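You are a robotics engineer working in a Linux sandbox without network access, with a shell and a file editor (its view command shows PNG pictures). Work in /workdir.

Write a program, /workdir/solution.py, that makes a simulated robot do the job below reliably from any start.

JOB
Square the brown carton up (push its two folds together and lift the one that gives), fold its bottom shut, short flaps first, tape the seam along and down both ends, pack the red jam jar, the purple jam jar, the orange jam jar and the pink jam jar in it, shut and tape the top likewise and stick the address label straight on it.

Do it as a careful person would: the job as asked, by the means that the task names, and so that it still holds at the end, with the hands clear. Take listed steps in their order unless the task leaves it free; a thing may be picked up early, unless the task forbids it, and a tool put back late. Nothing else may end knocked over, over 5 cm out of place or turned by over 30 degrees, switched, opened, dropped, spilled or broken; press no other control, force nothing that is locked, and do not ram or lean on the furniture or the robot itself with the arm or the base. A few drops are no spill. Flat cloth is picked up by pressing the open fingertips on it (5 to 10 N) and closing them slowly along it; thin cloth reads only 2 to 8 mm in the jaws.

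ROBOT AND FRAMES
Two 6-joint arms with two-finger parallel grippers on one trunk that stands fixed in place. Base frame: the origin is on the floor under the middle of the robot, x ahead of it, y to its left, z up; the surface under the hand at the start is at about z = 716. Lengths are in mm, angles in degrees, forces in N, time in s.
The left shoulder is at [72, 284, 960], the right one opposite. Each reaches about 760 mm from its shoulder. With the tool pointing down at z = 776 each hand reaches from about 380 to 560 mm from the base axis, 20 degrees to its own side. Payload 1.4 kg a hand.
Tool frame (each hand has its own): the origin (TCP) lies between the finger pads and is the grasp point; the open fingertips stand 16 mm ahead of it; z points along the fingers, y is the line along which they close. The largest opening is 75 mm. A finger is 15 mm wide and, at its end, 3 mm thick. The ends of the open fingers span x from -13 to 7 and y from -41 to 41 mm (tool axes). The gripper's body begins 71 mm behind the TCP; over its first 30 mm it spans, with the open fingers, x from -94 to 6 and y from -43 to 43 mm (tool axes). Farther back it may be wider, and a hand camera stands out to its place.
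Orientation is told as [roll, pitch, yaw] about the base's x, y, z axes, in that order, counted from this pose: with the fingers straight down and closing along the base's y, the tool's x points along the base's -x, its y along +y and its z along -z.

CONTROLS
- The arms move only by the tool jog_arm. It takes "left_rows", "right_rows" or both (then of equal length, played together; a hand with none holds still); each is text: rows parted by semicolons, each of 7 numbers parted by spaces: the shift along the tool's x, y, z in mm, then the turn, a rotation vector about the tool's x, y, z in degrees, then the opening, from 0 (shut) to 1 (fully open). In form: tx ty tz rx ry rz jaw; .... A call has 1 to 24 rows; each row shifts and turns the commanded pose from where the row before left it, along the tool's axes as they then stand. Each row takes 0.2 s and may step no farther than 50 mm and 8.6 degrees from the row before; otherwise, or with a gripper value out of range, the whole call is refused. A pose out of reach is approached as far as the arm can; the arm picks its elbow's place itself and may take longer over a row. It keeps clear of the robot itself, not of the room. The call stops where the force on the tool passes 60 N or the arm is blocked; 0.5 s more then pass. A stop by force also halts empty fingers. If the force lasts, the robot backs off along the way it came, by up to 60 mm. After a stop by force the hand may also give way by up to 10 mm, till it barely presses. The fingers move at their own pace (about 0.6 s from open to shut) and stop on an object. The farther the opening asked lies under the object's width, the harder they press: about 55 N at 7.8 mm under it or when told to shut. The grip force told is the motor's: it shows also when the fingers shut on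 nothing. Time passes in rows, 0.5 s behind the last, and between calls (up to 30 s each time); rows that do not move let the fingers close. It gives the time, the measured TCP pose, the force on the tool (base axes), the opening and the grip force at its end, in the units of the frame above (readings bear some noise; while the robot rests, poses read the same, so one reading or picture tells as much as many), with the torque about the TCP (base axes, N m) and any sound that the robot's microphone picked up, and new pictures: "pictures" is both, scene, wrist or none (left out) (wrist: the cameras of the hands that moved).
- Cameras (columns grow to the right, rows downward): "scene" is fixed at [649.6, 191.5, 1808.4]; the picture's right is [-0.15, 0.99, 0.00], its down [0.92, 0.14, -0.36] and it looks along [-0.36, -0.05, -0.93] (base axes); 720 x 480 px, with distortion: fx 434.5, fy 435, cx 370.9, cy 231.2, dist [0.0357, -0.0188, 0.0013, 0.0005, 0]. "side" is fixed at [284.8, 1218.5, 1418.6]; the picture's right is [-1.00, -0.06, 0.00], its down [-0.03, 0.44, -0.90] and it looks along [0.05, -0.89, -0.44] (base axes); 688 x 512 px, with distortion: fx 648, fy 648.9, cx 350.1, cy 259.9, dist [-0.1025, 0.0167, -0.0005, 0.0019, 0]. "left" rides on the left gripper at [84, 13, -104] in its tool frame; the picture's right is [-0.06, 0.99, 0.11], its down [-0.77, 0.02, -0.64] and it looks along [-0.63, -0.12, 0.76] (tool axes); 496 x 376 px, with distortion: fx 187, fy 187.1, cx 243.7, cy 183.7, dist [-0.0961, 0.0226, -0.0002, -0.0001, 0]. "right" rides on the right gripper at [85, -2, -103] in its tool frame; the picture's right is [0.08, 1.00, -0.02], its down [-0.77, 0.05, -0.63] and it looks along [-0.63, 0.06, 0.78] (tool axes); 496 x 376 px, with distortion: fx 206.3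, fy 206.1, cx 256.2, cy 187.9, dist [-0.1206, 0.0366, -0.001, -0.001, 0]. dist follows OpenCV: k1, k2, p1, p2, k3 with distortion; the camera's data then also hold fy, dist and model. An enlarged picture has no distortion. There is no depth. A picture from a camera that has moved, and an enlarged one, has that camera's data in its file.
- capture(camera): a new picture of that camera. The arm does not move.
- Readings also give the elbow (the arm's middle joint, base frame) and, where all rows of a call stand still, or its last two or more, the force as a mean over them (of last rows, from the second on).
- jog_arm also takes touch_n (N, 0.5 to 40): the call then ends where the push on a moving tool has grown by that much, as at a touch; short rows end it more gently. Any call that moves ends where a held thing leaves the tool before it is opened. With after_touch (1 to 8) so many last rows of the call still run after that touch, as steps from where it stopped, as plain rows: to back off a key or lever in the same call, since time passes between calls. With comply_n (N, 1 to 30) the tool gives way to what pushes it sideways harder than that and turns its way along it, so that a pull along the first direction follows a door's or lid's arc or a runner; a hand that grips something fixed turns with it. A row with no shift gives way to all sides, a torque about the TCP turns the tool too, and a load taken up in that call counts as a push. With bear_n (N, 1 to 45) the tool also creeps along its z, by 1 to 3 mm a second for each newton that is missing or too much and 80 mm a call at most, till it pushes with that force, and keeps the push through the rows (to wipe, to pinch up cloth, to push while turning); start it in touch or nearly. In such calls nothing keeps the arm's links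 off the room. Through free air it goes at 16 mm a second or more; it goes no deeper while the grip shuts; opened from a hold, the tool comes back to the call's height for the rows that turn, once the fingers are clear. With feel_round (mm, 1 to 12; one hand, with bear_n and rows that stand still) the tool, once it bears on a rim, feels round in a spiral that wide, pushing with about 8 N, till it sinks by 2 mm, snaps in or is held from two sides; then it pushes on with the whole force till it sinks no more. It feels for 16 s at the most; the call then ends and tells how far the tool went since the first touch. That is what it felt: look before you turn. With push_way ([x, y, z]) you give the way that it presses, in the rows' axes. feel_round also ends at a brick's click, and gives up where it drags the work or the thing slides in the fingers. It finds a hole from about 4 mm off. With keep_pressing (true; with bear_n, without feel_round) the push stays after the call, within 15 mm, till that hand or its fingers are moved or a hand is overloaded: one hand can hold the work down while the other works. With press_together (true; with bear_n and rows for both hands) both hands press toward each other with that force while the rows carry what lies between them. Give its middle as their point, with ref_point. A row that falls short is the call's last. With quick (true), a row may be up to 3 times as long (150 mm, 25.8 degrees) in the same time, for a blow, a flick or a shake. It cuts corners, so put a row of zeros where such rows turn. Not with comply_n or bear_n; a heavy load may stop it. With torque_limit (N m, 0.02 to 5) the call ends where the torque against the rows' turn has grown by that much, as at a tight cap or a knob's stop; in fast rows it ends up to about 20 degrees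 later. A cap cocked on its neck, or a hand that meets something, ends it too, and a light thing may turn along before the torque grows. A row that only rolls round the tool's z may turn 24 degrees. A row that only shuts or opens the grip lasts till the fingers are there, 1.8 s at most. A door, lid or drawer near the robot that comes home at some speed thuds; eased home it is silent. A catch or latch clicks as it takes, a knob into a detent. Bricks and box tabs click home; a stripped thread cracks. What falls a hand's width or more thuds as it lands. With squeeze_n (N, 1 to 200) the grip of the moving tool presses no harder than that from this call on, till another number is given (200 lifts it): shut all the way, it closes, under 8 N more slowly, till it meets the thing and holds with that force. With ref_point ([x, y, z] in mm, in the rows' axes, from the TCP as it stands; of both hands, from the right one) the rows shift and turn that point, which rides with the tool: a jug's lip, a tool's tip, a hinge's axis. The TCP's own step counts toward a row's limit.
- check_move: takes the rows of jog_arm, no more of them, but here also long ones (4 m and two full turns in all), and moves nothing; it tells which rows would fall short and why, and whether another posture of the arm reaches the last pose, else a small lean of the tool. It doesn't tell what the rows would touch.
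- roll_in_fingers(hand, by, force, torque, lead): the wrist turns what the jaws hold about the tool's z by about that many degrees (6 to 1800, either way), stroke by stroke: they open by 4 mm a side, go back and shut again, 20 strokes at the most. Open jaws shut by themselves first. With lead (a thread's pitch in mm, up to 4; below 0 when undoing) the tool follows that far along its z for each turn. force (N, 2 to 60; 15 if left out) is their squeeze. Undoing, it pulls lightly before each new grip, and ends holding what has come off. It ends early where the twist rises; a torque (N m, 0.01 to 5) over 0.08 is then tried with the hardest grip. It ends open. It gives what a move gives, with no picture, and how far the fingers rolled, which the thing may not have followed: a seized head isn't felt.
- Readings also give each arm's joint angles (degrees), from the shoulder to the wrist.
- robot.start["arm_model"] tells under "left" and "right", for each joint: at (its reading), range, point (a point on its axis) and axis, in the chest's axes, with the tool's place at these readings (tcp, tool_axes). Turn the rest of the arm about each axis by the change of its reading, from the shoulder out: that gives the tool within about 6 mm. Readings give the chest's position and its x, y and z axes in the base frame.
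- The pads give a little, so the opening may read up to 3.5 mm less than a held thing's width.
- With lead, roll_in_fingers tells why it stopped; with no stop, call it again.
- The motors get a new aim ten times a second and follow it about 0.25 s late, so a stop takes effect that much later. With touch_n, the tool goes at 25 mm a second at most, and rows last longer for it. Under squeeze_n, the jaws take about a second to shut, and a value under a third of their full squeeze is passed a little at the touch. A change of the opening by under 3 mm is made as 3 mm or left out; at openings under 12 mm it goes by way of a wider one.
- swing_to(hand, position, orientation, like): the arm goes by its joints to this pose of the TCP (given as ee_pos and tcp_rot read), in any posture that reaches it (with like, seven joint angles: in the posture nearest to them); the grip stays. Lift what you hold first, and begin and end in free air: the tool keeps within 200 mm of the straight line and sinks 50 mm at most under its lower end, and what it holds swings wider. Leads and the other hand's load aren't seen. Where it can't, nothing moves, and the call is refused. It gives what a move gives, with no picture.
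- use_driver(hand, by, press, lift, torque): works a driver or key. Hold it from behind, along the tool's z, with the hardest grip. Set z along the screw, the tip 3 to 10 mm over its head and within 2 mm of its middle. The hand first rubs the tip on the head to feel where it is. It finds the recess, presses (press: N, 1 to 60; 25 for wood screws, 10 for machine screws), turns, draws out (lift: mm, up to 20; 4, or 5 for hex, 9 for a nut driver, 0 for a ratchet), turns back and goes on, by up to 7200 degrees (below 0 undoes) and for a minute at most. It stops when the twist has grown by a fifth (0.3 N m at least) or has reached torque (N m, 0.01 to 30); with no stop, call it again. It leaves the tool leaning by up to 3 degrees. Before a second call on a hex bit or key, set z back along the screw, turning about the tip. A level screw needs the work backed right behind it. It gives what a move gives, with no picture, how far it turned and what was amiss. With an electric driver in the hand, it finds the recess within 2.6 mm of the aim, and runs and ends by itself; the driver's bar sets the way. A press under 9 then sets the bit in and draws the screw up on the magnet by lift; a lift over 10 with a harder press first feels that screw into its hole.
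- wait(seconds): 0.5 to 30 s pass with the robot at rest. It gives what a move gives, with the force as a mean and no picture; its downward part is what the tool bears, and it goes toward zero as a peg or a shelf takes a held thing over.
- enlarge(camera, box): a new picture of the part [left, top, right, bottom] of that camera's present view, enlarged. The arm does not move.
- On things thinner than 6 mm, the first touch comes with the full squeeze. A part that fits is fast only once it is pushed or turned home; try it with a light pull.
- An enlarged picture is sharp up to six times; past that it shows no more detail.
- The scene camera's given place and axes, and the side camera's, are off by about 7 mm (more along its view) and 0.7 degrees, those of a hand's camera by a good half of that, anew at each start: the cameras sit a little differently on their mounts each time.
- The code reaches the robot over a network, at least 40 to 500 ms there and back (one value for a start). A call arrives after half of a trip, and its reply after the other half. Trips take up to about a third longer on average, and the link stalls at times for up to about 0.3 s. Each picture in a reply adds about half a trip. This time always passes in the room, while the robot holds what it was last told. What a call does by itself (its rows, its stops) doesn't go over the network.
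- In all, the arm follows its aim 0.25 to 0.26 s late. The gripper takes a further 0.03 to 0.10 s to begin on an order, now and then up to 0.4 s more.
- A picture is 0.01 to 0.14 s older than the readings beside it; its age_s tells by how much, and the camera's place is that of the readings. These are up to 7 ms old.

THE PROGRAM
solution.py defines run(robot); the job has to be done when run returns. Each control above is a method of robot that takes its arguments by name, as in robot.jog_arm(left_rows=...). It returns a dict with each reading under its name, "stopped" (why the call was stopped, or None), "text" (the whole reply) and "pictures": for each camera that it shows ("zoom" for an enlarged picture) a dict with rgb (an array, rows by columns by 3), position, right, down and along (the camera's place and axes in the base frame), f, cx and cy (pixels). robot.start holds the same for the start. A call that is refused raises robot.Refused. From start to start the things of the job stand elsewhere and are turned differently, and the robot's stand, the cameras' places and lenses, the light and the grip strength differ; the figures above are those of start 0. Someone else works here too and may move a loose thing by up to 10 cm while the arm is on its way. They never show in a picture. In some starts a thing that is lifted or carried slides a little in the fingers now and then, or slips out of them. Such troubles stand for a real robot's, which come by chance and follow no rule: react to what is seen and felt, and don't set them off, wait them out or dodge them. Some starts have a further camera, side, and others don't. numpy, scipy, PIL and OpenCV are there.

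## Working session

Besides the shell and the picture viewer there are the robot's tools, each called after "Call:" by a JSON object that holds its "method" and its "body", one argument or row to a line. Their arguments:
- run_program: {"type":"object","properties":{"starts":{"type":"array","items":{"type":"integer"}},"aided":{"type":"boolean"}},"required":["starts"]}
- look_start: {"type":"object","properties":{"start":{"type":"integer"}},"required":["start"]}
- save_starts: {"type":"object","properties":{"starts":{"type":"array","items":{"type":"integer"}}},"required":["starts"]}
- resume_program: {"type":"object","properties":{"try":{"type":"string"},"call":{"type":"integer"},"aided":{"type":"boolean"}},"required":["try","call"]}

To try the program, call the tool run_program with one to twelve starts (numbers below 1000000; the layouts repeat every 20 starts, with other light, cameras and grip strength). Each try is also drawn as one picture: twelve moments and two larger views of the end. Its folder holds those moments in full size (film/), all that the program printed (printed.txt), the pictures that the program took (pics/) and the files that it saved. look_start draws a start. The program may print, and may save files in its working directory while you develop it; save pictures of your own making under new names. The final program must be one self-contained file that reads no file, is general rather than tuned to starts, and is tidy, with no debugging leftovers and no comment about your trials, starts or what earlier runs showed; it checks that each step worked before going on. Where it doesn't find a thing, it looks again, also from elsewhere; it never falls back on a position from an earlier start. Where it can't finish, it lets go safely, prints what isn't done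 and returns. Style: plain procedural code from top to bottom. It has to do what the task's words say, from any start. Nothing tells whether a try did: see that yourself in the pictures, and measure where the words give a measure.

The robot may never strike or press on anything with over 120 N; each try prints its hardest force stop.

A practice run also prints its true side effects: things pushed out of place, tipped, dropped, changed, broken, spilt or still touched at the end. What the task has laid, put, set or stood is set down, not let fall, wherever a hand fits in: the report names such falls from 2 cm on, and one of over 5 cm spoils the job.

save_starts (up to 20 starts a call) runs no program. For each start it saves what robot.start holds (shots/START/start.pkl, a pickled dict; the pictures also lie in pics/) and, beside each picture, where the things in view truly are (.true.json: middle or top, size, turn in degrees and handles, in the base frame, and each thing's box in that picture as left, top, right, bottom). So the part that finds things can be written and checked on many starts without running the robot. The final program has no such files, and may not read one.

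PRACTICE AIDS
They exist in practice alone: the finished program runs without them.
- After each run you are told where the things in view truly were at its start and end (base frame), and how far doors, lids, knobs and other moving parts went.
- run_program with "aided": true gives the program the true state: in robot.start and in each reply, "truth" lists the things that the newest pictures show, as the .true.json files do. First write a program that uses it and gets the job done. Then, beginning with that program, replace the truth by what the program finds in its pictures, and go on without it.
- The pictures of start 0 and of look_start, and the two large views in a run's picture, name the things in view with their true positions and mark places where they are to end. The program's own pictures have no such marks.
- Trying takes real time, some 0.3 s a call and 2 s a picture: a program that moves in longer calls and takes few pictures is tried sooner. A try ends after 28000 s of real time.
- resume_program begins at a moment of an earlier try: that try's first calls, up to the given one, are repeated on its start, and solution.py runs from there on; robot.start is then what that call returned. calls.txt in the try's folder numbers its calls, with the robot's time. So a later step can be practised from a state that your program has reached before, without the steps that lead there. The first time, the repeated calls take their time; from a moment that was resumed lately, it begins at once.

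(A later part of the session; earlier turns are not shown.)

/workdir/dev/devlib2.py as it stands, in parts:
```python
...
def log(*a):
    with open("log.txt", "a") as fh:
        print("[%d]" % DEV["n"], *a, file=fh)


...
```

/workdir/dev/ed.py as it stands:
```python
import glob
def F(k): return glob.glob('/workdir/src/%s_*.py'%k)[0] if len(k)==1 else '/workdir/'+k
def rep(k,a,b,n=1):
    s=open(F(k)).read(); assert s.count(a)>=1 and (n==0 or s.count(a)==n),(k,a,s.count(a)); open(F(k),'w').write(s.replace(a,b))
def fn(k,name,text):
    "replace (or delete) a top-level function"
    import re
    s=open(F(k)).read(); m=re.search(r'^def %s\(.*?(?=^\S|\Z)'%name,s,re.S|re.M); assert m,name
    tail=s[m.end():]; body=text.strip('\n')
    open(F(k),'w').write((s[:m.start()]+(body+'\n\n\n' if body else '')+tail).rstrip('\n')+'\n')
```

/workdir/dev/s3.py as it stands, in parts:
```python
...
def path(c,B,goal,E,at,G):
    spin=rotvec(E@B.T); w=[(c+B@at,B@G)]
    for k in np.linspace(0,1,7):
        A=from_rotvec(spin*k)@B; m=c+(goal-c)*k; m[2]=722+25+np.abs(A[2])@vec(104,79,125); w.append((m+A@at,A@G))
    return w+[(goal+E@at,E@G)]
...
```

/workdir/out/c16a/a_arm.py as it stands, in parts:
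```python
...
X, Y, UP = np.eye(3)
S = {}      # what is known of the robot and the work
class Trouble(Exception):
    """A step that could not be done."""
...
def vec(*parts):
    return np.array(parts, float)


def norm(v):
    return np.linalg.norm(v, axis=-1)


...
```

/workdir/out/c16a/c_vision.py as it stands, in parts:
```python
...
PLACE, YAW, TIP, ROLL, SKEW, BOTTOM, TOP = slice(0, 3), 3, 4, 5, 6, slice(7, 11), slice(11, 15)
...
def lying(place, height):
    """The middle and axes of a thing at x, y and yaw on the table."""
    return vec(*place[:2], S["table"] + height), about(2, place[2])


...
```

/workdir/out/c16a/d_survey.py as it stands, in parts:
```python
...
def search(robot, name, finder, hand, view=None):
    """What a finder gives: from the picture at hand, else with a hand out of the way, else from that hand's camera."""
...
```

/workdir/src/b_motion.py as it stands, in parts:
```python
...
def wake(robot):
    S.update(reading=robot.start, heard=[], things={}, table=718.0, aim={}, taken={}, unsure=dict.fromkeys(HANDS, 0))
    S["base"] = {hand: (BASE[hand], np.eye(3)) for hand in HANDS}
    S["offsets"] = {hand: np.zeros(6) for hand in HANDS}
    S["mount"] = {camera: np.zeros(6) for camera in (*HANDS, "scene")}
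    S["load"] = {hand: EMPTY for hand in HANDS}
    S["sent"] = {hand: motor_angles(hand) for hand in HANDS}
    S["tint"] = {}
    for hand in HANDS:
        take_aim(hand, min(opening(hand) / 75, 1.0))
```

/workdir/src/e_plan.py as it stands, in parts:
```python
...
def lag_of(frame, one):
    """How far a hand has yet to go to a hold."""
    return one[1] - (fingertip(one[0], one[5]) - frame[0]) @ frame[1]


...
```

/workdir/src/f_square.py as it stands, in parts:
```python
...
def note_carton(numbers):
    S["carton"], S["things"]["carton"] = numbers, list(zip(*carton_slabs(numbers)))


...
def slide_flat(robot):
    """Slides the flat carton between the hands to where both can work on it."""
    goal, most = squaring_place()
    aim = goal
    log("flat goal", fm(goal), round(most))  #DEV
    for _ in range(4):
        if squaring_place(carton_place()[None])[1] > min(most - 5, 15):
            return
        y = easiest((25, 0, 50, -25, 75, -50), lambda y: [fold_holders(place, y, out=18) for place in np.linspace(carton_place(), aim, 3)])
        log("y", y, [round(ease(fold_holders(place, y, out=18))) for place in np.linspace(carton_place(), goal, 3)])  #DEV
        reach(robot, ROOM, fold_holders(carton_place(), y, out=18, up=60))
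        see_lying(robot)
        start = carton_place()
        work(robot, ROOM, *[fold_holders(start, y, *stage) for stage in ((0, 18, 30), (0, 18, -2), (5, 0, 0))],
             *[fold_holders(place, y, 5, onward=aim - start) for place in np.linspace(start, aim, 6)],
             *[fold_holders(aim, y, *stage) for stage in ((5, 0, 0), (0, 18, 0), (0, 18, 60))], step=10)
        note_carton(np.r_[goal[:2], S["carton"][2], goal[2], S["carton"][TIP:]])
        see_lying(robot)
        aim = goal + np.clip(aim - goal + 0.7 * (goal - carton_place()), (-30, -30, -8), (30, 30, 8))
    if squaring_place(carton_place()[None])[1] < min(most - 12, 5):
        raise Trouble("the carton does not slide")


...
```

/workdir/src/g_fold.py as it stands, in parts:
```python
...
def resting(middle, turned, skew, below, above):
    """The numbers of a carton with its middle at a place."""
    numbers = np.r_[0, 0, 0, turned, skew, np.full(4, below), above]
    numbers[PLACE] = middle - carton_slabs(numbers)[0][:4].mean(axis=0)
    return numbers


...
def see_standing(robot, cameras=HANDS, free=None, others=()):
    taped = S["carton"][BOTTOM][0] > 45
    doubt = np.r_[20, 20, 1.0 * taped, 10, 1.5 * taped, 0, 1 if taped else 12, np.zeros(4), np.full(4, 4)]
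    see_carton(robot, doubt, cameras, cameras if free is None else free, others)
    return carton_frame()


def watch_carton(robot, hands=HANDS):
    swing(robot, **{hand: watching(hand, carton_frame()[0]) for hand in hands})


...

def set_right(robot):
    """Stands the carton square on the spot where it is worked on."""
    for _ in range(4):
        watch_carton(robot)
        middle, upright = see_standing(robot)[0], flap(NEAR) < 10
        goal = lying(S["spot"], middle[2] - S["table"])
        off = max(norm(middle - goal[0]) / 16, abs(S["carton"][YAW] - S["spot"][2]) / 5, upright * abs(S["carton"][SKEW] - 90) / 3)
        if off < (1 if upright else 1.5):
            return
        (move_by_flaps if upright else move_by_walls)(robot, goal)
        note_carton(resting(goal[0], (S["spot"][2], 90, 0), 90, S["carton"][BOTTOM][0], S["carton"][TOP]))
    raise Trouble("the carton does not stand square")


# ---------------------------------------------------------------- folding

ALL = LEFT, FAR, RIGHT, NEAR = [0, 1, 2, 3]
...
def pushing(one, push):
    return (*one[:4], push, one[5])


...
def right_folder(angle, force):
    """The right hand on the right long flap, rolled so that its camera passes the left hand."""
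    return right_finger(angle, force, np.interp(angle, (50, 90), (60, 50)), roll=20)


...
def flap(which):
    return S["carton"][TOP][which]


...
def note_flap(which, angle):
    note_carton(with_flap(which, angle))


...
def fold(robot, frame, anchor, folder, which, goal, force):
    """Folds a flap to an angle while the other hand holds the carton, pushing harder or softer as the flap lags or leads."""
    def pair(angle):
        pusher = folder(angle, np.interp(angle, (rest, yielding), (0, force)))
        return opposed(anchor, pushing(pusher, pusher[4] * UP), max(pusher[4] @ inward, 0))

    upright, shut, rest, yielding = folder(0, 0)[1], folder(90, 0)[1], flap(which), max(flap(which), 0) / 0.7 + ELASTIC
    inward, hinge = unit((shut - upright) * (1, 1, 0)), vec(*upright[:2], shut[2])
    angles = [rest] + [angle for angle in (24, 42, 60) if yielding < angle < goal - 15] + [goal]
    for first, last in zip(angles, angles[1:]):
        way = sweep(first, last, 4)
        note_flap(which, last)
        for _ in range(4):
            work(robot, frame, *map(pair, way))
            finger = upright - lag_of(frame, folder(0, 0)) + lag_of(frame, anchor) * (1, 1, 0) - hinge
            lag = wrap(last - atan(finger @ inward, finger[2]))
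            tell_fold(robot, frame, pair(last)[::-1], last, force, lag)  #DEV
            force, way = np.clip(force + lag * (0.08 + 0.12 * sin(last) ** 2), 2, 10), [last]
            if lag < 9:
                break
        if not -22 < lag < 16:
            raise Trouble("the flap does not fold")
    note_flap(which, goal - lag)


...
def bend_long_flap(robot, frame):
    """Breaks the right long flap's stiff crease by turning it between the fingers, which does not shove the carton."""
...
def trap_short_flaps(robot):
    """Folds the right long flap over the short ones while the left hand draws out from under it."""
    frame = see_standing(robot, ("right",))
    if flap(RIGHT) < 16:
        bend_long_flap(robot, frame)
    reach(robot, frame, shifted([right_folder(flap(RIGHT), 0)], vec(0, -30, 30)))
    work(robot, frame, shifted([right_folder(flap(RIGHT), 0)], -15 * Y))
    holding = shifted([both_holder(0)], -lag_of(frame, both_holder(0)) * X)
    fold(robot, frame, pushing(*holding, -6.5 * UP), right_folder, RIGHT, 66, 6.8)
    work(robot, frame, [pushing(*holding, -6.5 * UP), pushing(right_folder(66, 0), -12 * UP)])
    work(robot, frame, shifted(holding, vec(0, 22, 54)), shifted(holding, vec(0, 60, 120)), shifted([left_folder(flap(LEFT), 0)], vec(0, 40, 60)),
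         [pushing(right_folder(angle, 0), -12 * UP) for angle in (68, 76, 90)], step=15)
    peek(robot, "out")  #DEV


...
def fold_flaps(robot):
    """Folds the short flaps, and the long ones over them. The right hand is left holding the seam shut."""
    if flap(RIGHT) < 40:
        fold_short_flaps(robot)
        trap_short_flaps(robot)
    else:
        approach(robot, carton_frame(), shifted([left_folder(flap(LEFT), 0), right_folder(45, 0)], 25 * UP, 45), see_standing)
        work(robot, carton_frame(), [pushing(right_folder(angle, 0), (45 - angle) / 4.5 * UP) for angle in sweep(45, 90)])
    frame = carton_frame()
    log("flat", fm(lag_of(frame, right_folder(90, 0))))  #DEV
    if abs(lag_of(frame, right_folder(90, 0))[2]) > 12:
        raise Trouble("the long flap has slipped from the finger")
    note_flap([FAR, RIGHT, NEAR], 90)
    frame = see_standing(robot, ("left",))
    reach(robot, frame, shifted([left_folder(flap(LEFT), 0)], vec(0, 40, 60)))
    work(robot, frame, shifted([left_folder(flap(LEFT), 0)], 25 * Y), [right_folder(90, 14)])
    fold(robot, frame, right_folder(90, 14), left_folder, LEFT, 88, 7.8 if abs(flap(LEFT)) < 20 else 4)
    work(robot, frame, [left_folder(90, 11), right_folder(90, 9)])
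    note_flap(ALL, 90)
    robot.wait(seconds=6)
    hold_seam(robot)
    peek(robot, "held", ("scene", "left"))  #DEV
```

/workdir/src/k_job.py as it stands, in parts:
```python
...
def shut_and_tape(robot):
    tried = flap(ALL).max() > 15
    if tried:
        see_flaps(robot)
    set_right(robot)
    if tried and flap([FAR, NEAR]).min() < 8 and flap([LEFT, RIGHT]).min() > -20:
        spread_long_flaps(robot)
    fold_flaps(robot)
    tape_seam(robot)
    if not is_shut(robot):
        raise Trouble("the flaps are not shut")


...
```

```bash
cd /workdir && sed -n '/^\[592\] TROUBLE/,$p' runs/093_start67/log.txt | grep -v "renew\|~lean" | sed 's/ERR.*//; s/ t90 r-\?0//; s/(90,90,90,90)//; s/(0\.[0-9,.]*) sd.*//' | cut -c1-150 | head -52
```

```text
[592] TROUBLE the flap does not fold shut_and_tape:2236 fold_flaps:1778 fold_short_flaps:1711 crease_near_flap:1701 fold:1682
[601] see 3 (394,28,776) y26 sk88 (5,2,0,42) 
[604] see 3 (394,28,777) y26 t91 r0 sk88 (5,2,0,42) 
[607] see 3 (394,28,777) y26 t91 r0 sk88 (5,2,1,42) 
[610] see 3 (394,28,777) y26 t91 r0 sk88 (5,2,0,42) 
[614] see 3 (394,28,777) y26 t91 r0 sk88 (5,2,1,42) 
[618] see 3 (392,25,777) y26 t91 r0 sk89 (5,-0,3,42) 
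[623] @ spread (397,30,773) y26 sk88 (90,nan,90,nan)(-7,1,-8,2) L(405,2,205) F(0,0,1) g0 R(451,-91,207) F(0,0,1) g0
[623]    !! HANDS approach:1185 (8,11) 13 / 14 -9
[624]    !! HANDS approach:1185 (8,11) 0 / 16 -9
[628] see 3 (394,28,777) y27 sk88 (-6,-1,-8,42) 
[631] @ near (397,29,773) y26 sk88 (nan,nan,90,90)(-7,1,-8,-8) L(492,3,162) F(0,0,0) g74 R(357,-92,93) F(1,1,-8) g41
[633]   fold 24 F4.5 lag -5 (-7,21,-8,-7) at (3,-0,-3) ytrs (-1,-0,0,-2) l(78,11,104) r(-72,-14,57) F(-4,0,-1) F(4,1,-6)
[635]   fold 42 F4.0 lag -1 (-7,36,-8,-7) at (3,-0,-3) ytrs (-1,-0,0,-2) l(65,11,97) r(-72,-14,56) F(-4,0,-2) F(2,1,-6)
[637]   fold 60 F3.9 lag 2 (-7,53,-8,-7) at (3,-0,-3) ytrs (-1,-0,0,-2) l(53,11,85) r(-73,-14,56) F(-3,0,-3) F(1,0,-7)
[639]   fold 90 F4.2 lag 2 (-7,85,-8,-7) at (3,0,-3) ytrs (-1,-0,0,-2) l(41,11,55) r(-73,-14,56) F(-1,-0,-4) F(1,0,-7)
[640] see 1 (394,29,777) y26 sk88 (-6,88,-8,90) 
[640] off -5
[642] @ short (397,30,773) y26 sk88 (90,90,90,nan)(-7,93,-8,-2) L(429,-26,96) F(-2,0,-4) g75 R(326,-105,198) F(-1,-1,2) g41
[644] see 2 (395,29,777) y26 t91 r0 sk89 (-7,88,-8,90) 
[649]    >> stopped in row 4 (right hand): the force on the tool passed its limit at 64 N (the readings are from after the stop); the commanded pose i
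[649] TROUBLE stopped in row 4 (right hand): the force on the tool passed its limit at 64 N (the readings are from after the stop); the commanded pose
[660] see 3 (413,48,776) y12 t92 r0 sk88 (-8,52,-2,53) 
[663] see 3 (412,47,776) y12 t92 r0 sk88 (-9,52,-2,53) 
[666] see 3 (412,47,776) y12 t92 r0 sk88 (-9,52,-2,53) 
[669] see 3 (412,47,776) y11 t92 r0 sk88 (-9,52,-2,53) 
[673] see 3 (412,47,776) y11 t92 r0 sk87 (-9,52,-1,53) 
[680] see 3 (413,42,774) y13 sk88 (-7,52,-5,53) 
[687] see 3 (414,41,775) y13 t89 r0 sk88 (-7,52,-5,53) 
[694] see 3 (413,41,775) y13 sk88 (-7,52,-4,53) 
[697] TROUBLE the carton does not stand square shut_and_tape:2233 set_right:1543
[707] see 3 (414,42,775) y13 sk89 (-8,52,-4,53) 
[710] see 3 (413,42,775) y13 sk88 (-8,52,-4,53) 
[713] see 3 (413,42,774) y14 sk88 (-9,52,-4,53) 
[716] see 3 (413,42,774) y14 sk88 (-9,52,-4,53) 
[720] see 3 (413,42,774) y13 sk87 (-8,52,-3,53) 
[727] see 3 (413,42,774) y13 sk87 (-7,52,-4,53) 
[734] see 3 (413,41,774) y13 t89 r0 sk88 (-7,52,-5,53) 
[741] see 3 (413,42,775) y13 sk88 (-7,52,-5,53) 
[744] TROUBLE the carton does not stand square shut_and_tape:2233 set_right:1543
```

```bash
cd /workdir && cat > dev/ln.py <<'EOF'
import re,glob,sys
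o=[];b=[]
for f in sorted(sum([glob.glob('runs/%s_start*/log.txt'%r) for r in sys.argv[1:]],[])):
    on=False;seen=None;sh=None
    for l in open(f):
        if 'shut and tape' in l and '=====' in l: on=True
        m=re.search(r'see \d .*? sk\d+ \(.*?\)\((.*?)\)',l)
        if m: seen=m.group(1).split(',')
        m=re.search(r'fold 24 .*? \((.*?)\)',l)
        if m and on:
            t=m.group(1).split(',');on=False
            o.append('%s/%s,%s/%s'%(seen[0],t[0],seen[2],t[2]))
        m=re.search(r'@ (short|bent|out) \((-?\d+),(-?\d+)',l)
        if m:
            p=int(m.group(2)),int(m.group(3))
            if m.group(1)=='short': sh=p;b.append(f[14:-8]+':')
            elif sh: b[-1]+=' %d'%round((p[1]-sh[1])*.83-(p[0]-sh[0])*.55)
print(' '.join(o).replace('-0','0'));print('; '.join(b))
EOF
python3 dev/ln.py 092 093
```

```text
-34/-34,-1/0 -14/-13,-2/-2 -37/-37,2/0 0/1,3/1 -29/-31,-1/0 1/1,1/1 -1/0,-31/-32 -1/1,2/2 -31/-32,0/0 -10/-9,-5/-6 -37/-36,1/0 1/1,1/1 -34/-36,-1/0 1/2,0/1 -34/-35,-1/0 1/1,3/1 -35/-37,-1/0 -32/-30,1/0 1/1,0/1 0/0,-34/-34 0/1,3/2 -34/-35,0/0 0/0,2/2 -36/-37,-1/0 -11/-10,-5/-6 -2/0,-31/-34 2/1,1/0 -29/-31,0/0 2/1,3/1 0/0,-29/-29 0/1,2/1 -34/-37,-1/0 6/6,0/1 -1/0,-37/-38 0/1,2/1 -36/-34,1/0 3/1,0/2 -30/-31,0/0 0/1,2/1 0/0,-31/-32 2/1,0/1 -35/-36,0/0 -1/1,2/1 -29/-31,-1/0 3/1,2/1
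61: 0 4 197 198 198 198; 61: 0 0; 63: 0 1 169 171 171 171; 63: 0 0; 66: 4 5 188 191 195 195; 66: 0 0; 68: 1 4 192 193 194 195; 68: 0 1; 70: 2 6 91 91 90 92; 70: 0 0; 71: 1 -2 175 176 178 178; 71: 1 1; 72: 2 1 190 191 191 191; 72: 1 1; 73: 3 3 112 113 115 115; 73: 0 0; 74: 1 2 182 178 183; 77: 4 2 187 188 193 192; 77: 2 -1; 78: 2 3 170 170 177 178; 78: 1 1; 80: 2 1 129 131 131 131; 80: 1 0; 100: 2 4 140 140 141 140; 100: 0 0; 62: 2 5 161 161 161 159; 62: 0 0; 64: 2 2 174 176 177 178; 64: 1 0; 65: 4 7 146 147 150 151; 65: 1 1; 67: 13 27; 67: 1 2 200 200 200 200; 67:; 69: 1 2 150 150 150 152; 69: 0 0; 75: 1 2 180 182 183 182; 75: 0 0; 76: 3 2 191 193 196 195; 76: 1 1; 79: 5 4 146 145 149 147; 79: 1 1; 81: 0 0 194 194 195 195; 81: 0 0; 93: 3 3 114 116 119 120; 93: 1 0
```

```bash
cd /workdir && grep -h " flat (" runs/09[23]_start*/log.txt | sed 's/.*flat //' | tr '\n' ' '; echo; sed -n '/^\[228\] TROUBLE/,/===== 5/p' runs/093_start67/log.txt | grep -v "renew\|~lean" | sed 's/ERR.*//; s/ t90 r-\?0//; s/(0,0,0,0)//; s/(0\.[0-9,.]*) sd.*//; s/ytrs ([^)]*)//' | cut -c1-130 | head -38
```

```text
(5,2,1) (3,3,-0) (10,7,1) (11,7,1) (11,7,1) (1,-1,1) (4,-0,0) (3,2,-0) (2,2,0) (0,1,-2) (1,3,-4) (4,2,1) (3,3,1) (3,1,-0) (2,-0,-0) (1,2,-0) (1,-0,0) (2,1,1) (1,2,0) (4,1,2) (0,-0,-1) (6,1,0) (4,2,1) (-0,3,-1) (1,2,-2) (3,1,2) (3,0,2) (2,2,1) (5,3,2) (2,2,-0) (4,1,-1) (9,7,-1) (4,-0,1) (1,0,1) (4,1,0) (1,2,-1) (2,26,10) (1,0,1) (1,2,-1) (1,2,-1) (3,1,-1) (3,2,-1) (3,0,-1) (1,0,-0) (3,2,0) (2,1,1) (2,1,2) (1,1,-0) (5,1,2) (3,1,3) 
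[228] TROUBLE the flap does not fold shut_and_tape:2236 fold_flaps:1791 fold:1682
[236] see 3 (389,60,848) y24 sk93 (24,89,90,90) 
[239] see 3 (388,60,848) y25 sk94 (-7,89,-1,90) 
[242] see 3 (389,60,848) y24 sk94 (-9,52,-1,88) 
[245] see 3 (389,60,848) y24 sk94 (-9,52,-1,88) 
[249] see 3 (389,60,848) y24 sk94 (-11,52,-1,88) 
[257] see 3 (400,30,848) y30 sk96 (-10,53,-2,88) 
[262] see 3 (402,30,848) y30 sk97 (-10,53,-2,88) 
[265] @ near (403,33,847) y30 sk94 (nan,nan,-1,-1)(-9,55,-3,68) L(445,-21,210) F(-0,0,1) g75 R(357,-101,168) F(5,3,-13) g42
[267]   fold 90 F4.5 lag 22 (-9,69,-5,75) at (6,-2,-1)  l(43,10,72) r(-82,-15,54) F(0,-2,-9) F(5,0,-11)
[269]   fold 90 F8.8 lag 19 (-9,70,-5,75) at (6,-2,-1)  l(42,11,69) r(-82,-16,54) F(1,-2,-13) F(4,0,-10)
[271]   fold 90 F10.0 lag 17 (-9,71,-5,76) at (6,-2,-1)  l(42,12,67) r(-82,-16,54) F(1,-2,-14) F(4,0,-10)
[273]   fold 90 F10.0 lag 17 (-9,71,-5,76) at (6,-2,-1)  l(42,12,67) r(-82,-16,53) F(1,-2,-14) F(4,0,-10)
[273] TROUBLE the flap does not fold shut_and_tape:2236 fold_flaps:1778 fold_short_flaps:1718 fold:1682
[281] see 3 (407,32,848) y31 sk94 (-8,54,-2,53) 
[284] see 3 (407,32,848) y31 sk94 (-8,54,-2,52) 
[287] see 3 (407,32,848) y31 sk94 (-8,54,-2,50) 
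[290] see 3 (407,32,848) y31 sk94 (-8,54,-2,49) 
[294] see 3 (407,32,848) y31 sk94 (-8,54,-2,49) 
[299] see 3 (409,33,848) y30 sk94 (-8,54,-3,47) 
[302] @ near (410,34,847) y30 sk93 (nan,nan,1,-1)(-9,55,-2,78) L(454,-17,210) F(-0,0,0) g75 R(368,-97,165) F(3,2,-10) g41
[304]   fold 90 F4.5 lag 13 (-9,78,-2,80) at (3,-0,-1)  l(40,11,64) r(-81,-15,52) F(1,-2,-8) F(4,0,-10)
[306]   fold 90 F7.0 lag 11 (-9,78,-2,80) at (3,-0,-1)  l(40,12,62) r(-81,-15,52) F(1,-2,-10) F(4,0,-9)
[308]   fold 90 F9.3 lag 10 (-9,79,-2,81) at (3,-0,-1)  l(39,12,60) r(-81,-15,52) F(1,-2,-12) F(3,0,-9)
[310]   fold 90 F10.0 lag 9 (-9,79,-2,81) at (3,-0,-1)  l(39,13,60) r(-81,-15,52) F(0,-1,-12) F(3,0,-9)
[311] see 1 (408,34,848) y29 sk93 (-7,81,-3,87) 
[311] off -2
[313] @ short (410,34,847) y30 sk93 (6,1,nan,nan)(-9,83,-2,85) L(441,-23,180) F(0,-1,-9) g74 R(342,-106,269) F(-1,-1,1) g41
[315] see 2 (408,33,848) y30 sk94 (-9,81,-3,86) 
[322] @ bent (409,34,847) y30 sk92 (7,1,nan,nan)(-9,93,18,93) L(439,-22,170) F(-0,-0,-6) g75 R(365,-129,241) F(-2,-1,1) g38
[327]   fold 66 F6.8 lag 2 (-9,100,61,100) at (3,4,-1)  r(-4,-32,77) l(1,12,40) F(0,1,-7) F(-0,-2,-5)
[331] @ out (408,35,847) y30 sk92 (nan,nan,0,-1)(-9,90,90,90) L(378,76,285) F(0,-0,0) g0 R(455,-60,177) F(0,1,-12) g0
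[331] flat (1,0,1)
[333] see 2 (405,33,848) y30 sk91 (-9,90,90,91) 
[338]   fold 24 F7.8 lag -16 (36,90,90,90) at (2,8,-2)  l(1,35,111) r(-5,-25,53) F(-0,-2,-2) F(-0,5,-13)
[340]   fold 42 F6.2 lag -9 (46,90,90,90) at (2,8,-2)  l(1,24,101) r(-5,-25,53) F(-0,-2,-4) F(-0,2,-13)
[342]   fold 60 F5.0 lag -2 (58,90,90,90) at (2,7,-2)  l(1,15,90) r(-5,-26,53) F(-0,-1,-4) F(-0,1,-13)
[344]   fold 88 F4.7 lag 8 (77,90,90,90) at (2,7,-2)  l(2,7,67) r(-4,-29,53) F(-0,2,-5) F(-0,-1,-13)
```

```bash
cd /workdir && python3 - <<'EOF'
import sys; sys.path.insert(0,'dev')
from ed import *
rep('g','''        if not -22 < lag < 16:
            raise Trouble("the flap does not fold")
    note_flap(which, goal - lag)
''','''        note_flap(which, np.clip(last - lag, rest, 100))
        if not -22 < lag < 16:
            raise Trouble("the flap does not fold")
''')
fn('g','set_right','''def set_right(robot):
    """Stands the carton square on the spot where it is worked on, aiming past the spot if it stays behind."""
    lead = np.zeros(3)
    for moves in range(5):
        watch_carton(robot)
        middle, upright = see_standing(robot)[0], flap(NEAR) < 10
        miss = S["spot"] - (*middle[:2], S["carton"][YAW])
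        off = max(norm(miss[:2]) / 16, abs(miss[2]) / 5, upright * abs(S["carton"][SKEW] - 90) / 3)
        if off < (1 if upright else 1.5) + max(moves - 2, 0) / 2:
            return
        lead = np.clip(lead + 0.7 * miss * (moves > 0), (-25, -25, -20), (25, 25, 20))
        (move_by_flaps if upright else move_by_walls)(robot, lying(S["spot"] + lead, middle[2] - S["table"]))
        note_carton(resting(vec(*S["spot"][:2], middle[2]), (S["spot"][2], 90, 0), 90, S["carton"][BOTTOM][0], S["carton"][TOP]))
    raise Trouble("the carton does not stand square")
''')
rep('g','''    frame = see_standing(robot, ("right",))
    if flap(RIGHT) < 16:
        bend_long_flap(robot, frame)
''','''    before = frame = see_standing(robot, ("right",))
    if flap(RIGHT) < 16:
        bend_long_flap(robot, frame)
        frame = see_standing(robot, ())
    # A carton that has slid is held down harder.
    down = -UP * np.interp(norm(frame[0] - before[0]), (5, 12), (6.5, 10))
''')
rep('g','pushing(*holding, -6.5 * UP)','pushing(*holding, down)',2)
rep('g','if abs(lag_of(frame, right_folder(90, 0))[2]) > 12:','if (np.abs(lag_of(frame, right_folder(90, 0)))[1:] > (18, 12)).any():')
rep('k','''    if tried and flap([FAR, NEAR]).min() < 8 and flap([LEFT, RIGHT]).min() > -20:''',
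'''    if (tried or flap([LEFT, RIGHT]).max() > 4) and flap([FAR, NEAR]).min() < 8 and flap([LEFT, RIGHT]).min() > -20:''')
rep('k','''    tried = flap(ALL).max() > 15
''','''    tried = S["failures"] > 0
''')
rep('k','''        for _ in range(4):
            try:
                step(robot)''','''        for S["failures"] in range(5):
            try:
                step(robot)''')
EOF
cat src/h_tape.py src/d_survey.py
```

```text
# ---------------------------------------------------------------- the tape gun

def gun_grasp(for_taping, jaw):
    """The left hand on the gun's handle. For taping it has to sit the other way round, for which the gun must lie across the arm's way."""
    point, R = (vec(-44, -17, -3), lean(X, 8, X)) if for_taping else (vec(-44, -17, 5), lean(X, 3, -X))
    return [hold("left", point, R, jaw, at=0 * X)]


def gun_in_hand(for_taping):
    """The gun's frame in the tool's axes, as a grasp should leave it."""
    _, point, R, *_ = gun_grasp(for_taping, 0.0)[0]
    return -point @ R, R.T


def see_gun(robot):
    S["gun"] = search(robot, "tape gun", find_gun, "left")
    S["things"]["gun"] = gun_boxes(S["gun"])
    return lying(S["gun"], GUN_HEIGHT)


def slide_gun(robot, by):
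    """Slides the gun under a fingertip on its hub, for places where the robot's beam is in the way of a grasp."""
    def finger(along=0.0, down=0.0, onward=0.0):
        middle, A = lying(S["gun"], GUN_HEIGHT)
        point = middle + A @ HUB + 26 * UP + by * along - 12 * unit(by)
        return [hold("left", point, outward("left", point), 0.0, unit(by) * onward - UP * down)]

    reach(robot, ROOM, shifted(finger(), 70 * UP))
    see_gun(robot)
    reach(robot, ROOM, shifted(finger(), 70 * UP))
    work(robot, ROOM, shifted(finger(), 30 * UP), finger(), finger(0, 20), finger(0, 20, 12), finger(1, 20, 12), finger(1, 15), finger(1),
         shifted(finger(1), 70 * UP), step=9)
    peek_gun(robot, "slid")  #DEV
    see_gun(robot)


def short_of_room(place):
    """How much farther out than at a place the gun has to lie for the hand to get round its handle."""
    return next((out for out in range(0, 100, 5) if ease(moved(lying(place + out * X, GUN_HEIGHT), gun_grasp(False, 1.0)), S["things"]) > 8), 0)


def take_gun(robot, for_taping):
    if not for_taping and short_of_room(S["gun"]):
        slide_gun(robot, (short_of_room(S["gun"]) + 15) * X)
    around = gun_grasp(for_taping, 1.0)
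    frame = approach(robot, lying(S["gun"], GUN_HEIGHT), shifted(around, 75 * UP), see_gun)
    work(robot, frame, shifted(around, 50 * UP), around)
    grip(robot, 0.0)
    if not 12 < opening("left") < 32:
        raise Trouble("the tape gun was missed")
    S["in hand"] = origin, A = gun_in_hand(for_taping)
    S["things"].pop("gun")
    take_up(frame, gun_grasp(for_taping, 0.0), np.column_stack([origin + GUN_BALLS[:, :3] @ A.T, GUN_BALLS[:, 3]]), 4, origin + A @ vec(16, -15, 0))
    work(robot, frame, shifted(gun_grasp(for_taping, 0.0), 40 * UP))
    peek_gun(robot, "taken")  #DEV


def lay_gun(robot, for_taping, place):
    frame = lying(place, GUN_HEIGHT)
    reach(robot, frame, shifted(gun_grasp(for_taping, 0.0), 40 * UP), step=22)
    work(robot, frame, gun_grasp(for_taping, 0.0), step=8)
    let_loose("left")
    work(robot, frame, gun_grasp(for_taping, 0.0))
    grip(robot, 0.8)
    work(robot, frame, shifted(gun_grasp(for_taping, 0.8), 75 * UP))
    S["gun"], S["things"]["gun"] = place, gun_boxes(place)
    peek_gun(robot, "laid")  #DEV


def roller_hold(x, z, slant, push=0 * X, y=0.0):
    """The gun with its roller at a place over the seam, its nose slanting down and back."""
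    origin, A = S["in hand"]
    nose, back = -vec(cos(slant), 0, sin(slant)), vec(-sin(slant), 0, cos(slant))
    return [hold("left", vec(x, y, z), np.column_stack([nose, back, np.cross(nose, back)]) @ A.T, 0.0, vec(*push), origin + A @ (ROLLER + vec(0, -2.5, 2)))]


def tape_ran():
    """Whether tape was heard to come off the roll, and not to part, since this was last asked."""
    heard, S["heard"] = S["heard"], []
    return "rip" in heard and "snap" not in heard


def tape_near_half(robot, frame):
    """Rolls the tape up the near wall and on to the middle of the seam.
    Gives the carton's frame as the roller felt it, and whether the tape ran on the wall and on the seam."""
    home_in(robot, frame, roller_hold(-100, 90, 76, y=70) + roller_hold(-135, 75, 74, y=35), step=15)
    home_in(robot, frame, roller_hold(-135, 45, 76, y=20) + roller_hold(-134, 8, 78))
    frame = home_in(robot, frame, roller_hold(-121, 8, 82) + roller_hold(-115.5, 8, 82, (5, 0, 0)), X)
    peek_gun(robot, "press", frame)  #DEV
    S["heard"].clear()
    home_in(robot, frame, roller_hold(-115.5, 20, 82, (5.5, 0, 1)) + roller_hold(-115.5, 42, 80, (5, 0, 1))
            + roller_hold(-112, 60, 75, (3, 0, 0.5)) + roller_hold(-90, 66, 73), step=6)
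    on_wall = (S["heard"][-2:] == ["rip"] * 2) | tape_ran()
    frame = home_in(robot, frame, roller_hold(-87, 62, 74, (0.5, 0, -6)) + roller_hold(-42, 62, 76, (0.5, 0, -6)), UP, step=6)
    peek_gun(robot, "half", frame)  #DEV
    return frame, on_wall, tape_ran()


def tape_far_half(robot, frame):
    """Rolls the tape on to the seam's end and down the far wall, and tips the gun till its blade cuts. Tells whether it did."""
    frame = home_in(robot, frame, roller_hold(30, 62, 65, (0.5, 0, -6)) + roller_hold(55, 62, 50, (0.5, 0, -6)), UP, degrees=3)
    home_in(robot, frame, roller_hold(88, 62, 32, (0, 0, -5)) + roller_hold(108, 62, 30, (0, 0, -2)) + roller_hold(124, 56, 30) + roller_hold(124, 40, 30), degrees=3)
    on_top = tape_ran()
    frame = home_in(robot, frame, roller_hold(115.5, 39, 32, (-5, 0, -1)), X)
    peek_gun(robot, "wall", frame)  #DEV
    S["heard"] = [sound for sound in S["heard"] if sound != "rip"]
    work(robot, frame, roller_hold(115.5, 24, 32, (-5, 0, -1)), step=8)
    whole = on_top and "snap" not in S["heard"]
    home_in(robot, frame, roller_hold(115.5, 10, 32, (-5, 0, -1)))
    whole, S["heard"] = whole and S["heard"][:1] == ["rip"], S["heard"][-1:]
    for slant in (50, 56, 62, 68):
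        if "snap" not in S["heard"]:
            work(robot, frame, roller_hold(115.5, 12, slant, (-5, 0, -1)), step=8, degrees=3)
    peek_gun(robot, "cut", frame)  #DEV
    work(robot, frame, roller_hold(115.5, 12, 50), roller_hold(140, 15, 45), roller_hold(140, 100, 45), step=8)
    return whole and "snap" in S["heard"]


def tape_seam(robot):
    """Lays one strip of tape up the near wall, along the seam and down the far wall. The right hand holds the carton and makes way for it."""
    making_way = [seam_holder(16), seam_holder(0), shifted(seam_holder(0), vec(8, -10, 15)), shifted(side_holder(0), vec(20, 0, 15)), side_holder(0), side_holder(14)]
    for off in (0, 0, 6, -6):
        middle, A = see_standing(robot, (), ("left",))
        take_gun(robot, True)
        reach(robot, (middle, A), roller_hold(-60, 100, 78, y=170), step=25)
        frame, whole, on_seam = tape_near_half(robot, (middle + off * A[:, 1], A))
        if on_seam:
            work(robot, (middle, A), *making_way, step=8)
            whole &= tape_far_half(robot, frame)
            work(robot, frame, roller_hold(20, 150, 60, y=170), step=25)
        else:
            work(robot, frame, roller_hold(-42, 62, 76), roller_hold(-42, 100, 90), roller_hold(-60, 100, 78, y=170))
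        lay_gun(robot, True, S["park"])
        if on_seam and whole:
            return work(robot, frame, side_holder(0), shifted(side_holder(0), vec(0, -50, 70)))
        if on_seam:
            work(robot, see_standing(robot, (), ("left",)), *making_way[::-1], step=8)
    raise Trouble("the tape did not run from end to end")


# ---------------------------------------------------------------- turning the carton over

def turn_over(robot):
    """Lifts the carton by two points under its middle of mass, so that its bottom swings down, and sets it down on that."""
    frame = approach(robot, carton_frame(), wall_clamp(-25, 90, 0, 40), see_standing)
    goal = lying(S["spot"], 0)
    work(robot, frame, wall_clamp(-25, -60, 0, 30), wall_clamp(-25, -60, 0), wall_clamp(-25, -60, 5), step=10)
    work(robot, goal, wall_clamp(-45, 190, 5, 0, 0.5), step=10)
    robot.wait(seconds=3)
    work(robot, goal, wall_clamp(-45, 165, 5), wall_clamp(-10, 140, 5), wall_clamp(25, 106, 5), step=6)
    work(robot, goal, wall_clamp(25, 110, 0), wall_clamp(25, 115, 0, 35), wall_clamp(25, 230, 0, 45))
    note_carton(resting(lying(S["spot"], ON_BOTTOM)[0], (S["spot"][2], 90, 0), 90, 90, np.zeros(4)))
    watch_carton(robot)
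    frame, feeler = see_standing(robot), [hold("right", vec(-35, -20, ON_FLAPS - 18), lean(X, 15, -X))]
    swing(robot, aside("left"))
    reach(robot, frame, shifted(feeler, 60 * UP))
    work(robot, frame, feeler, step=8)
    shut = lag_of(frame, *feeler)[2] < -11
    log("feeler", fm(lag_of(frame, *feeler)))  #DEV
    work(robot, frame, shifted(feeler, 60 * UP))
    if shut:
        note_carton(resting(frame[0] + (ON_FLAPS - ON_BOTTOM) * UP, (S["carton"][YAW], 90, 0), 90, 0, np.full(4, 90)))
        raise Trouble("the carton has not turned over")


# ---------------------------------------------------------------- where to work

def work_spot():
    """Where on the table the standing carton can be folded, taped and turned over."""
    S["in hand"] = gun_in_hand(True)
    stages = [[far_pinch(0.7)], shifted([near_folder(0, 0)], -30 * X), shifted([left_folder(0, 0)], 30 * Y), shifted(right_bender(0, 0.6), 0, 30),
              right_bender(46, 0.0), [both_holder(5), near_holder(90, 6)], [left_folder(90, 11), right_finger(90, 9, 50)], side_holder(14)]
    stages += [roller_hold(*at) for at in ((-130, 75, 78, 0 * X, 35), (-125, 5, 82), (-20, 62, 76), (128, 62, 30), (128, -3, 32), (115, -3, 54))]
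    stages += [roller_hold(*at) + seam_holder(16) for at in ((-113, 48, 79), (-134, 8, 78))]
    stages = [moved((height * UP, np.eye(3)), stage) for height in (ON_FLAPS, ON_BOTTOM) for stage in stages]
    bulk = grid(np.linspace(-104, 104, 5), np.linspace(-79, 79, 4), (0, 60, 170), [10])
    places = grid(np.arange(380, 480, 10), np.arange(-130, 170, 10), np.arange(16, 50, 4))
    return best_place(places, bulk, stages, ("carton",), norm((places - (425, -40, 28)) * (1, 0.4, 3)) / 10)


def gun_park():
    """Where the gun can lie across the left arm's way, clear of the carton as it is squared up and as it stands."""
    bulk = np.vstack([GUN_BALLS + (0, 0, GUN_HEIGHT, 0), [(*point, 0) for point in (HUB, ROLLER, vec(-10, -15, 0))]])
    stages = [shifted(gun_grasp(for_taping, 0.8), height * UP) for for_taping in (False, True) for height in (GUN_HEIGHT, 100)]
    places = grid(np.arange(200, 620, 16), np.arange(100, 640, 16), np.r_[-132:-30:8, 40:140:8])
    del S["things"]["gun"]
    middle, A = lying(squaring_place()[0], 60)
    S["things"]["work"] = [(middle + 20 * A[:, 0], A, vec(235, 130, 60)), (*lying(S["spot"] - (0, 0, 6), 100), vec(125, 100, 100))]
    best = best_place(places, bulk, stages, (), norm(places - S["gun"]) / 40, -10)
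    S["things"].update(work=[], gun=gun_boxes(S["gun"]))
    return best


# ---------------------------------------------------------------- getting to know the arms

def survey_postures(robot, hand, points, steepness, distance, count):
    """Postures far apart from each other, on the hand's own side, from which its camera sees some points."""
    view, side = look(robot, hand), 1 if hand == "left" else -1
    q = np.random.default_rng(1).uniform((-60, -15, 40, -78, 25, -112), (60, 85, 165, 78, 155, 112), (30000, 6))
    spheres = balls(hand, q)
    q = q[(room(spheres, hand).min(axis=0) > 40) & ((side * spheres[..., 1] - spheres[..., 3]).min(axis=1) > 45)]
    p, R = forward(hand, view["arms"][hand][0])
    eye, A = R.T @ (view["eye"] - p), R.T @ view["axes"]
    sights = []
    for p, R, spheres in zip(*forward(hand, q), balls(hand, q)):
        trial = dict(view, eye=p + R @ eye, axes=R @ A, balls=spheres[:16])
        away = trial["eye"] - points.mean(axis=0)
        steep = unit(away)[2]
        sights.append(in_sight(trial, points).mean() - 3 * abs(steep - np.clip(steep, *steepness)) - max(0, norm(away) - distance) / 300)
    q = q[np.array(sights) >= min(0.78, np.sort(sights)[-60])]
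    scaled, chosen = q / vec(25, 25, 30, 40, 35, 70), [0]
    for _ in range(count):
        chosen.append(norm(scaled[:, None] - scaled[chosen]).min(axis=1).argmax())
    return sorted(q[chosen[1:]], key=lambda one: one[5])


def sighting(view):
    """The flat carton's pose in a camera's own axes, with the weights that its six numbers deserve, or None."""
    doubt = np.r_[30, 30, 30, 5, 5, 5, np.zeros(9)]
    numbers, cover, share = fit([develop(view)], brown, upper_face, S["carton"], doubt, (60, 30, 15, 8, 4, 4))
    log("sight", view["n"], view["camera"], fm((numbers - S["carton"])[:6], 1), fm(np.sqrt(np.diag(cover)), 1), "%.2f" % share)  #DEV
    if share < 0.6:
        return None
    A, arm = carton_axes(numbers), np.radians(numbers[PLACE] - view["eye"])
    spin, wobble = np.eye(6), np.eye(6)
    spin[3:, 3:], wobble[:3, 3:] = A[:, [2, 0, 1]], np.cross(arm, np.eye(3))
    cover = 2 * spin @ cover @ spin.T + wobble * vec(0.7, 0.7, 0.7, 0.15, 0.15, 0.15) ** 2 @ wobble.T * (view["camera"] in HANDS)
    return view, (numbers[PLACE] - view["eye"]) @ view["axes"], view["axes"].T @ A, np.linalg.inv(np.linalg.cholesky(cover))


def calibrate(views):
    """Finds the arms' and the cameras' errors that make all pictures agree on the flat carton. Gives the pictures that do."""
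    sightings = [found for found in map(sighting, views) if found]
    # For each arm: the joints' offsets, the base's shift and tilt, the camera's shift and turn. Then the scene camera's, and the hand cameras' scale.
    usual = np.r_[np.tile(np.r_[0, 0.25, 0.3, np.zeros(7), -0.7, np.zeros(6)], 2), np.zeros(6), 1.008]
    spread = np.r_[np.tile(np.repeat([0.5, 2.2, 20, 0.3, 3, 0.25], [3, 3, 3, 2, 3, 3]), 2), 4, 4, 10, 0.45, 0.45, 0.45, 0.01]

    def misses(x):
        parts = [(x[4:] - usual) / spread]
        S["carton"][:4], S["mount"]["scene"] = x[:4], x[38:44]
        for hand, arm in zip(HANDS, x[4:38].reshape(2, -1)):
            S["offsets"][hand], S["mount"][hand] = arm[:6], arm[11:]
            S["base"][hand] = BASE[hand] + arm[6:9], from_rotvec(vec(*arm[9:11], 0))
            ahead = BASE[hand] + vec(280, 0, -100)
            parts.append((forward(hand, joints(hand, *rectified(hand, ahead, DOWN_POSE)) + arm[:6])[0] - ahead - 3 * UP) / 4)
        for view, place, A, weights in sightings:
            eye, C = camera_pose(view)
            parts.append(weights @ np.r_[eye + C @ place * x[44] ** (view["camera"] in HANDS) - x[:3], rotvec(C @ A @ about(2, -x[3]))])
        return np.concatenate(parts)

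    solved = least_squares(misses, np.r_[S["carton"][:4], usual], loss="soft_l1", f_scale=2.0, ftol=1e-4, x_scale=np.r_[5, 5, 5, 1, spread])
    left_over = norm(misses(solved.x)[len(usual) + 6:].reshape(-1, 6))
    S["table"] = S["carton"][2] - CARD / 2
    log("calib", fm(S["carton"][:4], 1), fm(left_over), "scale %.3f" % solved.x[44], *[fm(a, 1) for a in solved.x[4:38].reshape(2, -1)])  #DEV
    return [view for (view, *_), miss in zip(sightings, left_over) if miss < 8]


def overview(robot, hands=HANDS):
    """A picture of the whole table, with the arms out of the way."""
    swing(robot, **{hand: aside(hand) for hand in hands})
    S["scene"] = look(robot, "scene")
    return S["scene"]


def watching(hand, point, aside=0.0):
    """A waypoint from which a hand's camera, held high and some degrees to the side, looks toward a place."""
    way = about(2, aside) @ unit((point - BASE[hand]) * (1, 1, 0))
    place = vec(*(BASE[hand] + 270 * way)[:2], S["table"] + 290)
    return tip(hand, place, lean(way, 5, about(2, -1.5 * aside) @ -way))


def look_down(robot, hand, point):
    swing(robot, **{hand: watching(hand, point)})
    return look(robot, hand)


def search(robot, name, finder, hand, view=None):
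    """What a finder gives: from the picture at hand, else with a hand out of the way, else from that hand's camera."""
    side = 1 if hand == "left" else -1
    for take in (lambda: view or look(robot, "scene"), lambda: overview(robot, [hand]),
                 lambda: look_down(robot, hand, vec(450, 150 * side, 0)), lambda: look_down(robot, hand, vec(450, 450 * side, 0))):
        found = finder(robot, take())
        if found is not None:
            return found
    raise Trouble("the %s was not found" % name)


def get_to_know_arms(robot):
    """Looks at the flat carton from many postures, which shows the arms' and cameras' errors and the table's height."""
    S["things"] = {"low things": [(vec(500, 0, 700), np.eye(3), vec(500, 900, 130))], "placard": [(vec(900, 0, 700), np.eye(3), vec(320, 900, 320))],
                   "bench": [(vec(300, -900, 700), np.eye(3), vec(600, 440, 200))]}
    grip(robot, 0.0, 0.0)
    for _ in range(3):
        S["carton"] = search(robot, "carton", lambda _, view: find_flat_carton(view), "left", overview(robot))
        middle = S["carton"][PLACE] + 75 * carton_axes(S["carton"])[:, 0]
        views = [look(robot, "scene", middle, 260)]
        angles = np.arange(0, 360, 15)
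        rim = np.column_stack([np.clip(250 * cos(angles), -180, 180), np.clip(180 * sin(angles), -130, 130), 0 * angles])
        for pair in zip(*[survey_postures(robot, hand, middle + rim @ carton_axes(S["carton"]).T, (0.55, 1), 480, 12) for hand in HANDS]):
            swing(robot, *[(*forward(hand, q), 0.0) for hand, q in zip(HANDS, pair)])
            S["reading"] = robot.wait(seconds=0.5)
            views += [look(robot, hand) for hand in HANDS]
        calibrate(views)
        good = calibrate(views)
        tints = {camera: [view["tint"] for view in good if view["camera"] == camera] for camera in S["mount"]}
        if tints["scene"] and min(len(tints[hand]) for hand in HANDS) >= 8:
            S["tint"] = {camera: np.median(seen, axis=0) for camera, seen in tints.items()}
            return
    raise Trouble("the pictures of the carton do not agree")


def find_jars(robot, view, count):
    """The lids of the jars that are still to be packed; their size tells their height."""
    tray = lying(S["tray"], 40)[0]
    near = look(robot, "scene", tray, 210) if view["camera"] == "scene" else view
    height, (middle, A) = 74, carton_frame()
    for _ in range(2):
        lids = [lid for lid in find_lids(near, tray, 210, height) if box_gap(lid[None], middle, A, HALF_BULK) > -35][:count]
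        if len(lids) < count:
            return None
        height = TRAY_FLOOR + JAR_SHAPE * np.mean(lids, axis=0)[3]
    return lids


def jar_boxes(lids):
    return [(lid[:3] - UP * 37, about(2, yaw), vec(27, 12, 37)) for lid in lids for yaw in (0, 45, 90, 135)]


def see_jars(robot, view, count):
    S["tray"] = search(robot, "tray", find_tray, "right", view)
    lids = search(robot, "set of jars", lambda robot, view: find_jars(robot, view, count), "right", view)
    S["things"].update(tray=tray_boxes(S["tray"]), jars=jar_boxes(lids))
    return lids


def take_stock(robot):
    """Finds all things on the table."""
    view = overview(robot)
    S["on table"] = find_table(view)
    S["gun"] = search(robot, "tape gun", find_gun, "left", view)
    S["label"] = search(robot, "label", find_label, "left", view)
    see_jars(robot, view, 4)
    S["things"] = {"gun": gun_boxes(S["gun"]), "feeder": feeder_boxes(S["label"]), "tray": S["things"]["tray"], "jars": S["things"]["jars"]}
    known = covered(view, joined(carton_slabs(S["carton"]), *[slab(*box) for boxes in S["things"].values() for box in boxes]), 10)
    S["things"].update(placard=find_placard(view, known), cloth=find_cloth(view), bench=find_bench())
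```

```bash
cd /workdir && python3 - <<'EOF'
import sys; sys.path.insert(0,'dev')
from ed import *
rep('k','''        for S["failures"] in range(5):
            try:
''','''        for failures in range(5):
            S["failures"] = failures
            try:
''')
rep('b','table=718.0, aim={}','table=718.0, failures=0, aim={}')
EOF
dev/f 093 100 1 9 3; echo; dev/f 093 62 3 14 12; grep -h "@ done" runs/093_start*/log.txt | sed 's/ L(.*//'
```

```text
[428] jams (92,105,-98)39 (294,-364)(104,-19,-65)81 (1.80,3.03)
[428] grasp (0,10,0) 13
[430] LID 0.79 (200.0,-359.0,795.1,25.5) #2
[434] @ gripped in hand #2 (-13,0,33) g53.4 F (0,0,1)
[434] !! BEAM right 5 / 10 -1
[437] see 2 (364,71,768) y35 sk90 (-11,-1,-6,-1) (0.98)
[438] >> right(row 1: the arm would meet the robot's body; short by 20.0 mm and 3.0 degrees)
[439] >> right(row 1: the arm would meet the robot's body; short by 32.0 mm and 5.0 degrees)
[439] TROUBLE row 1 (row 1: the arm would meet the robot's body; short by 32.0 mm and 5.0 degrees) <lambda>:2279 pack_jar:2077 approach:1185 reach:114
[450] tray (0.71,260.00,-412.00,-6.00,188.00)

[586] @ press gun (-148,0,147) y-3 t89 carton (-6,-1,1) y-1 in hand (7,5,6) roller (-116,2,7) F (4,-1,0) R (22,10,53)
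[587] >> heard: rip
[588] >> heard: rip, rip, rip
[590] @ half gun (-54,1,212) y3 t91 carton (-6,-1,-3) y-1 in hand (4,3,5) roller (-42,-1,62) F (1,0,-7) R (22,10,49)
[593] >> heard: rip, rip, rip, rip
[594] >> heard: rip
[595] >> heard: rip
[597] @ wall gun (210,2,151) y0 t89 carton (0,-1,-2) y-1 in hand (3,-5,6) roller (116,0,37) F (-5,-1,0) R (3,-48,52)
[598] >> heard: rip
[599] >> heard: rip
[600] >> heard: snap, rip, snap
[601] @ cut gun (168,7,140) y0 t89 carton (0,-1,-2) y-1 in hand (4,-5,7) roller (115,3,3) F (-5,0,0) R (3,-48,52)
[611] @ laid gun (376,542,747) y-44 t0 g59.8 ['rip', 'snap', 'rip', 'snap']
[617] see 3 (404,79,768) y37 sk92 (53,90,53,90) (0.94,0.96)
[617] TROUBLE the flaps are not shut shut_and_tape:2239
[625] see 3 (404,79,768) y37 sk92 (53,90,53,90) (0.97,0.84)
[628] see 3 (404,78,768) y37 sk92 (53,90,53,90) (0.98,0.62,0.82,0.91,0.90,0.68,0.87,0.94,0.94,0.70,0.89,0.97,0.97,0.68,0.88,0.97,0.95)
[631] see 3 (404,79,768) y37 sk92 (53,90,53,90) (0.95,0.74,0.75,0.75,0.80,0.85,0.88,0.89,0.94,0.83,0.85,0.85,0.93,0.86,0.88,0.89,0.95)
[634] see 3 (404,78,768) y37 sk92 (53,90,53,90) (0.97,0.62,0.82,0.91,0.89,0.65,0.86,0.94,0.93,0.68,0.89,0.97,0.96,0.66,0.88,0.96,0.95)
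[638] see 3 (404,79,767) y37 sk92 (53,90,53,90) (0.95)
[642] see 3 (404,79,767) y37 t89 r0 sk92 (53,90,54,90) (0.82)
[644] flat (9,7,-1)
[646] see 2 (404,79,767) y37 t89 r0 sk92 (54,90,90,90) (0.95)
[650] fold 88 F4.0 lag -6 (90,90,90,90) at (-1,-1,0) l(-1,34,51) r(-8,-33,54) F(-1,-3,-5) F(3,3,-16)
[653] see 1 (403,79,767) y37 t89 r0 sk92 (90,90,90,90) (0.95)
[694] @ done (-2,30,47) y1 t0 [815.0, 817.0]
[792] @ done (-2,27,50) y-0 t0 [818.0, 819.0]
[637] @ done (-2,30,46) y-1 t0 [828.0, 829.0]
[637] @ done (-4,30,50) y0 t0 [823.0, 824.0]
[706] @ done (-4,30,51) y-1 t0 [810.0, 812.0]
[635] @ done (-3,26,51) y-1 t0 [810.0, 811.0]
[611] @ done (-1,30,50) y1 t0 [811.0, 811.0]
[641] @ done (-8,26,53) y-0 t0 [824.0, 826.0]
[625] @ done (3,32,48) y1 t0 [823.0, 824.0]
[633] @ done (1,31,48) y-0 t0 [811.0, 813.0]
```

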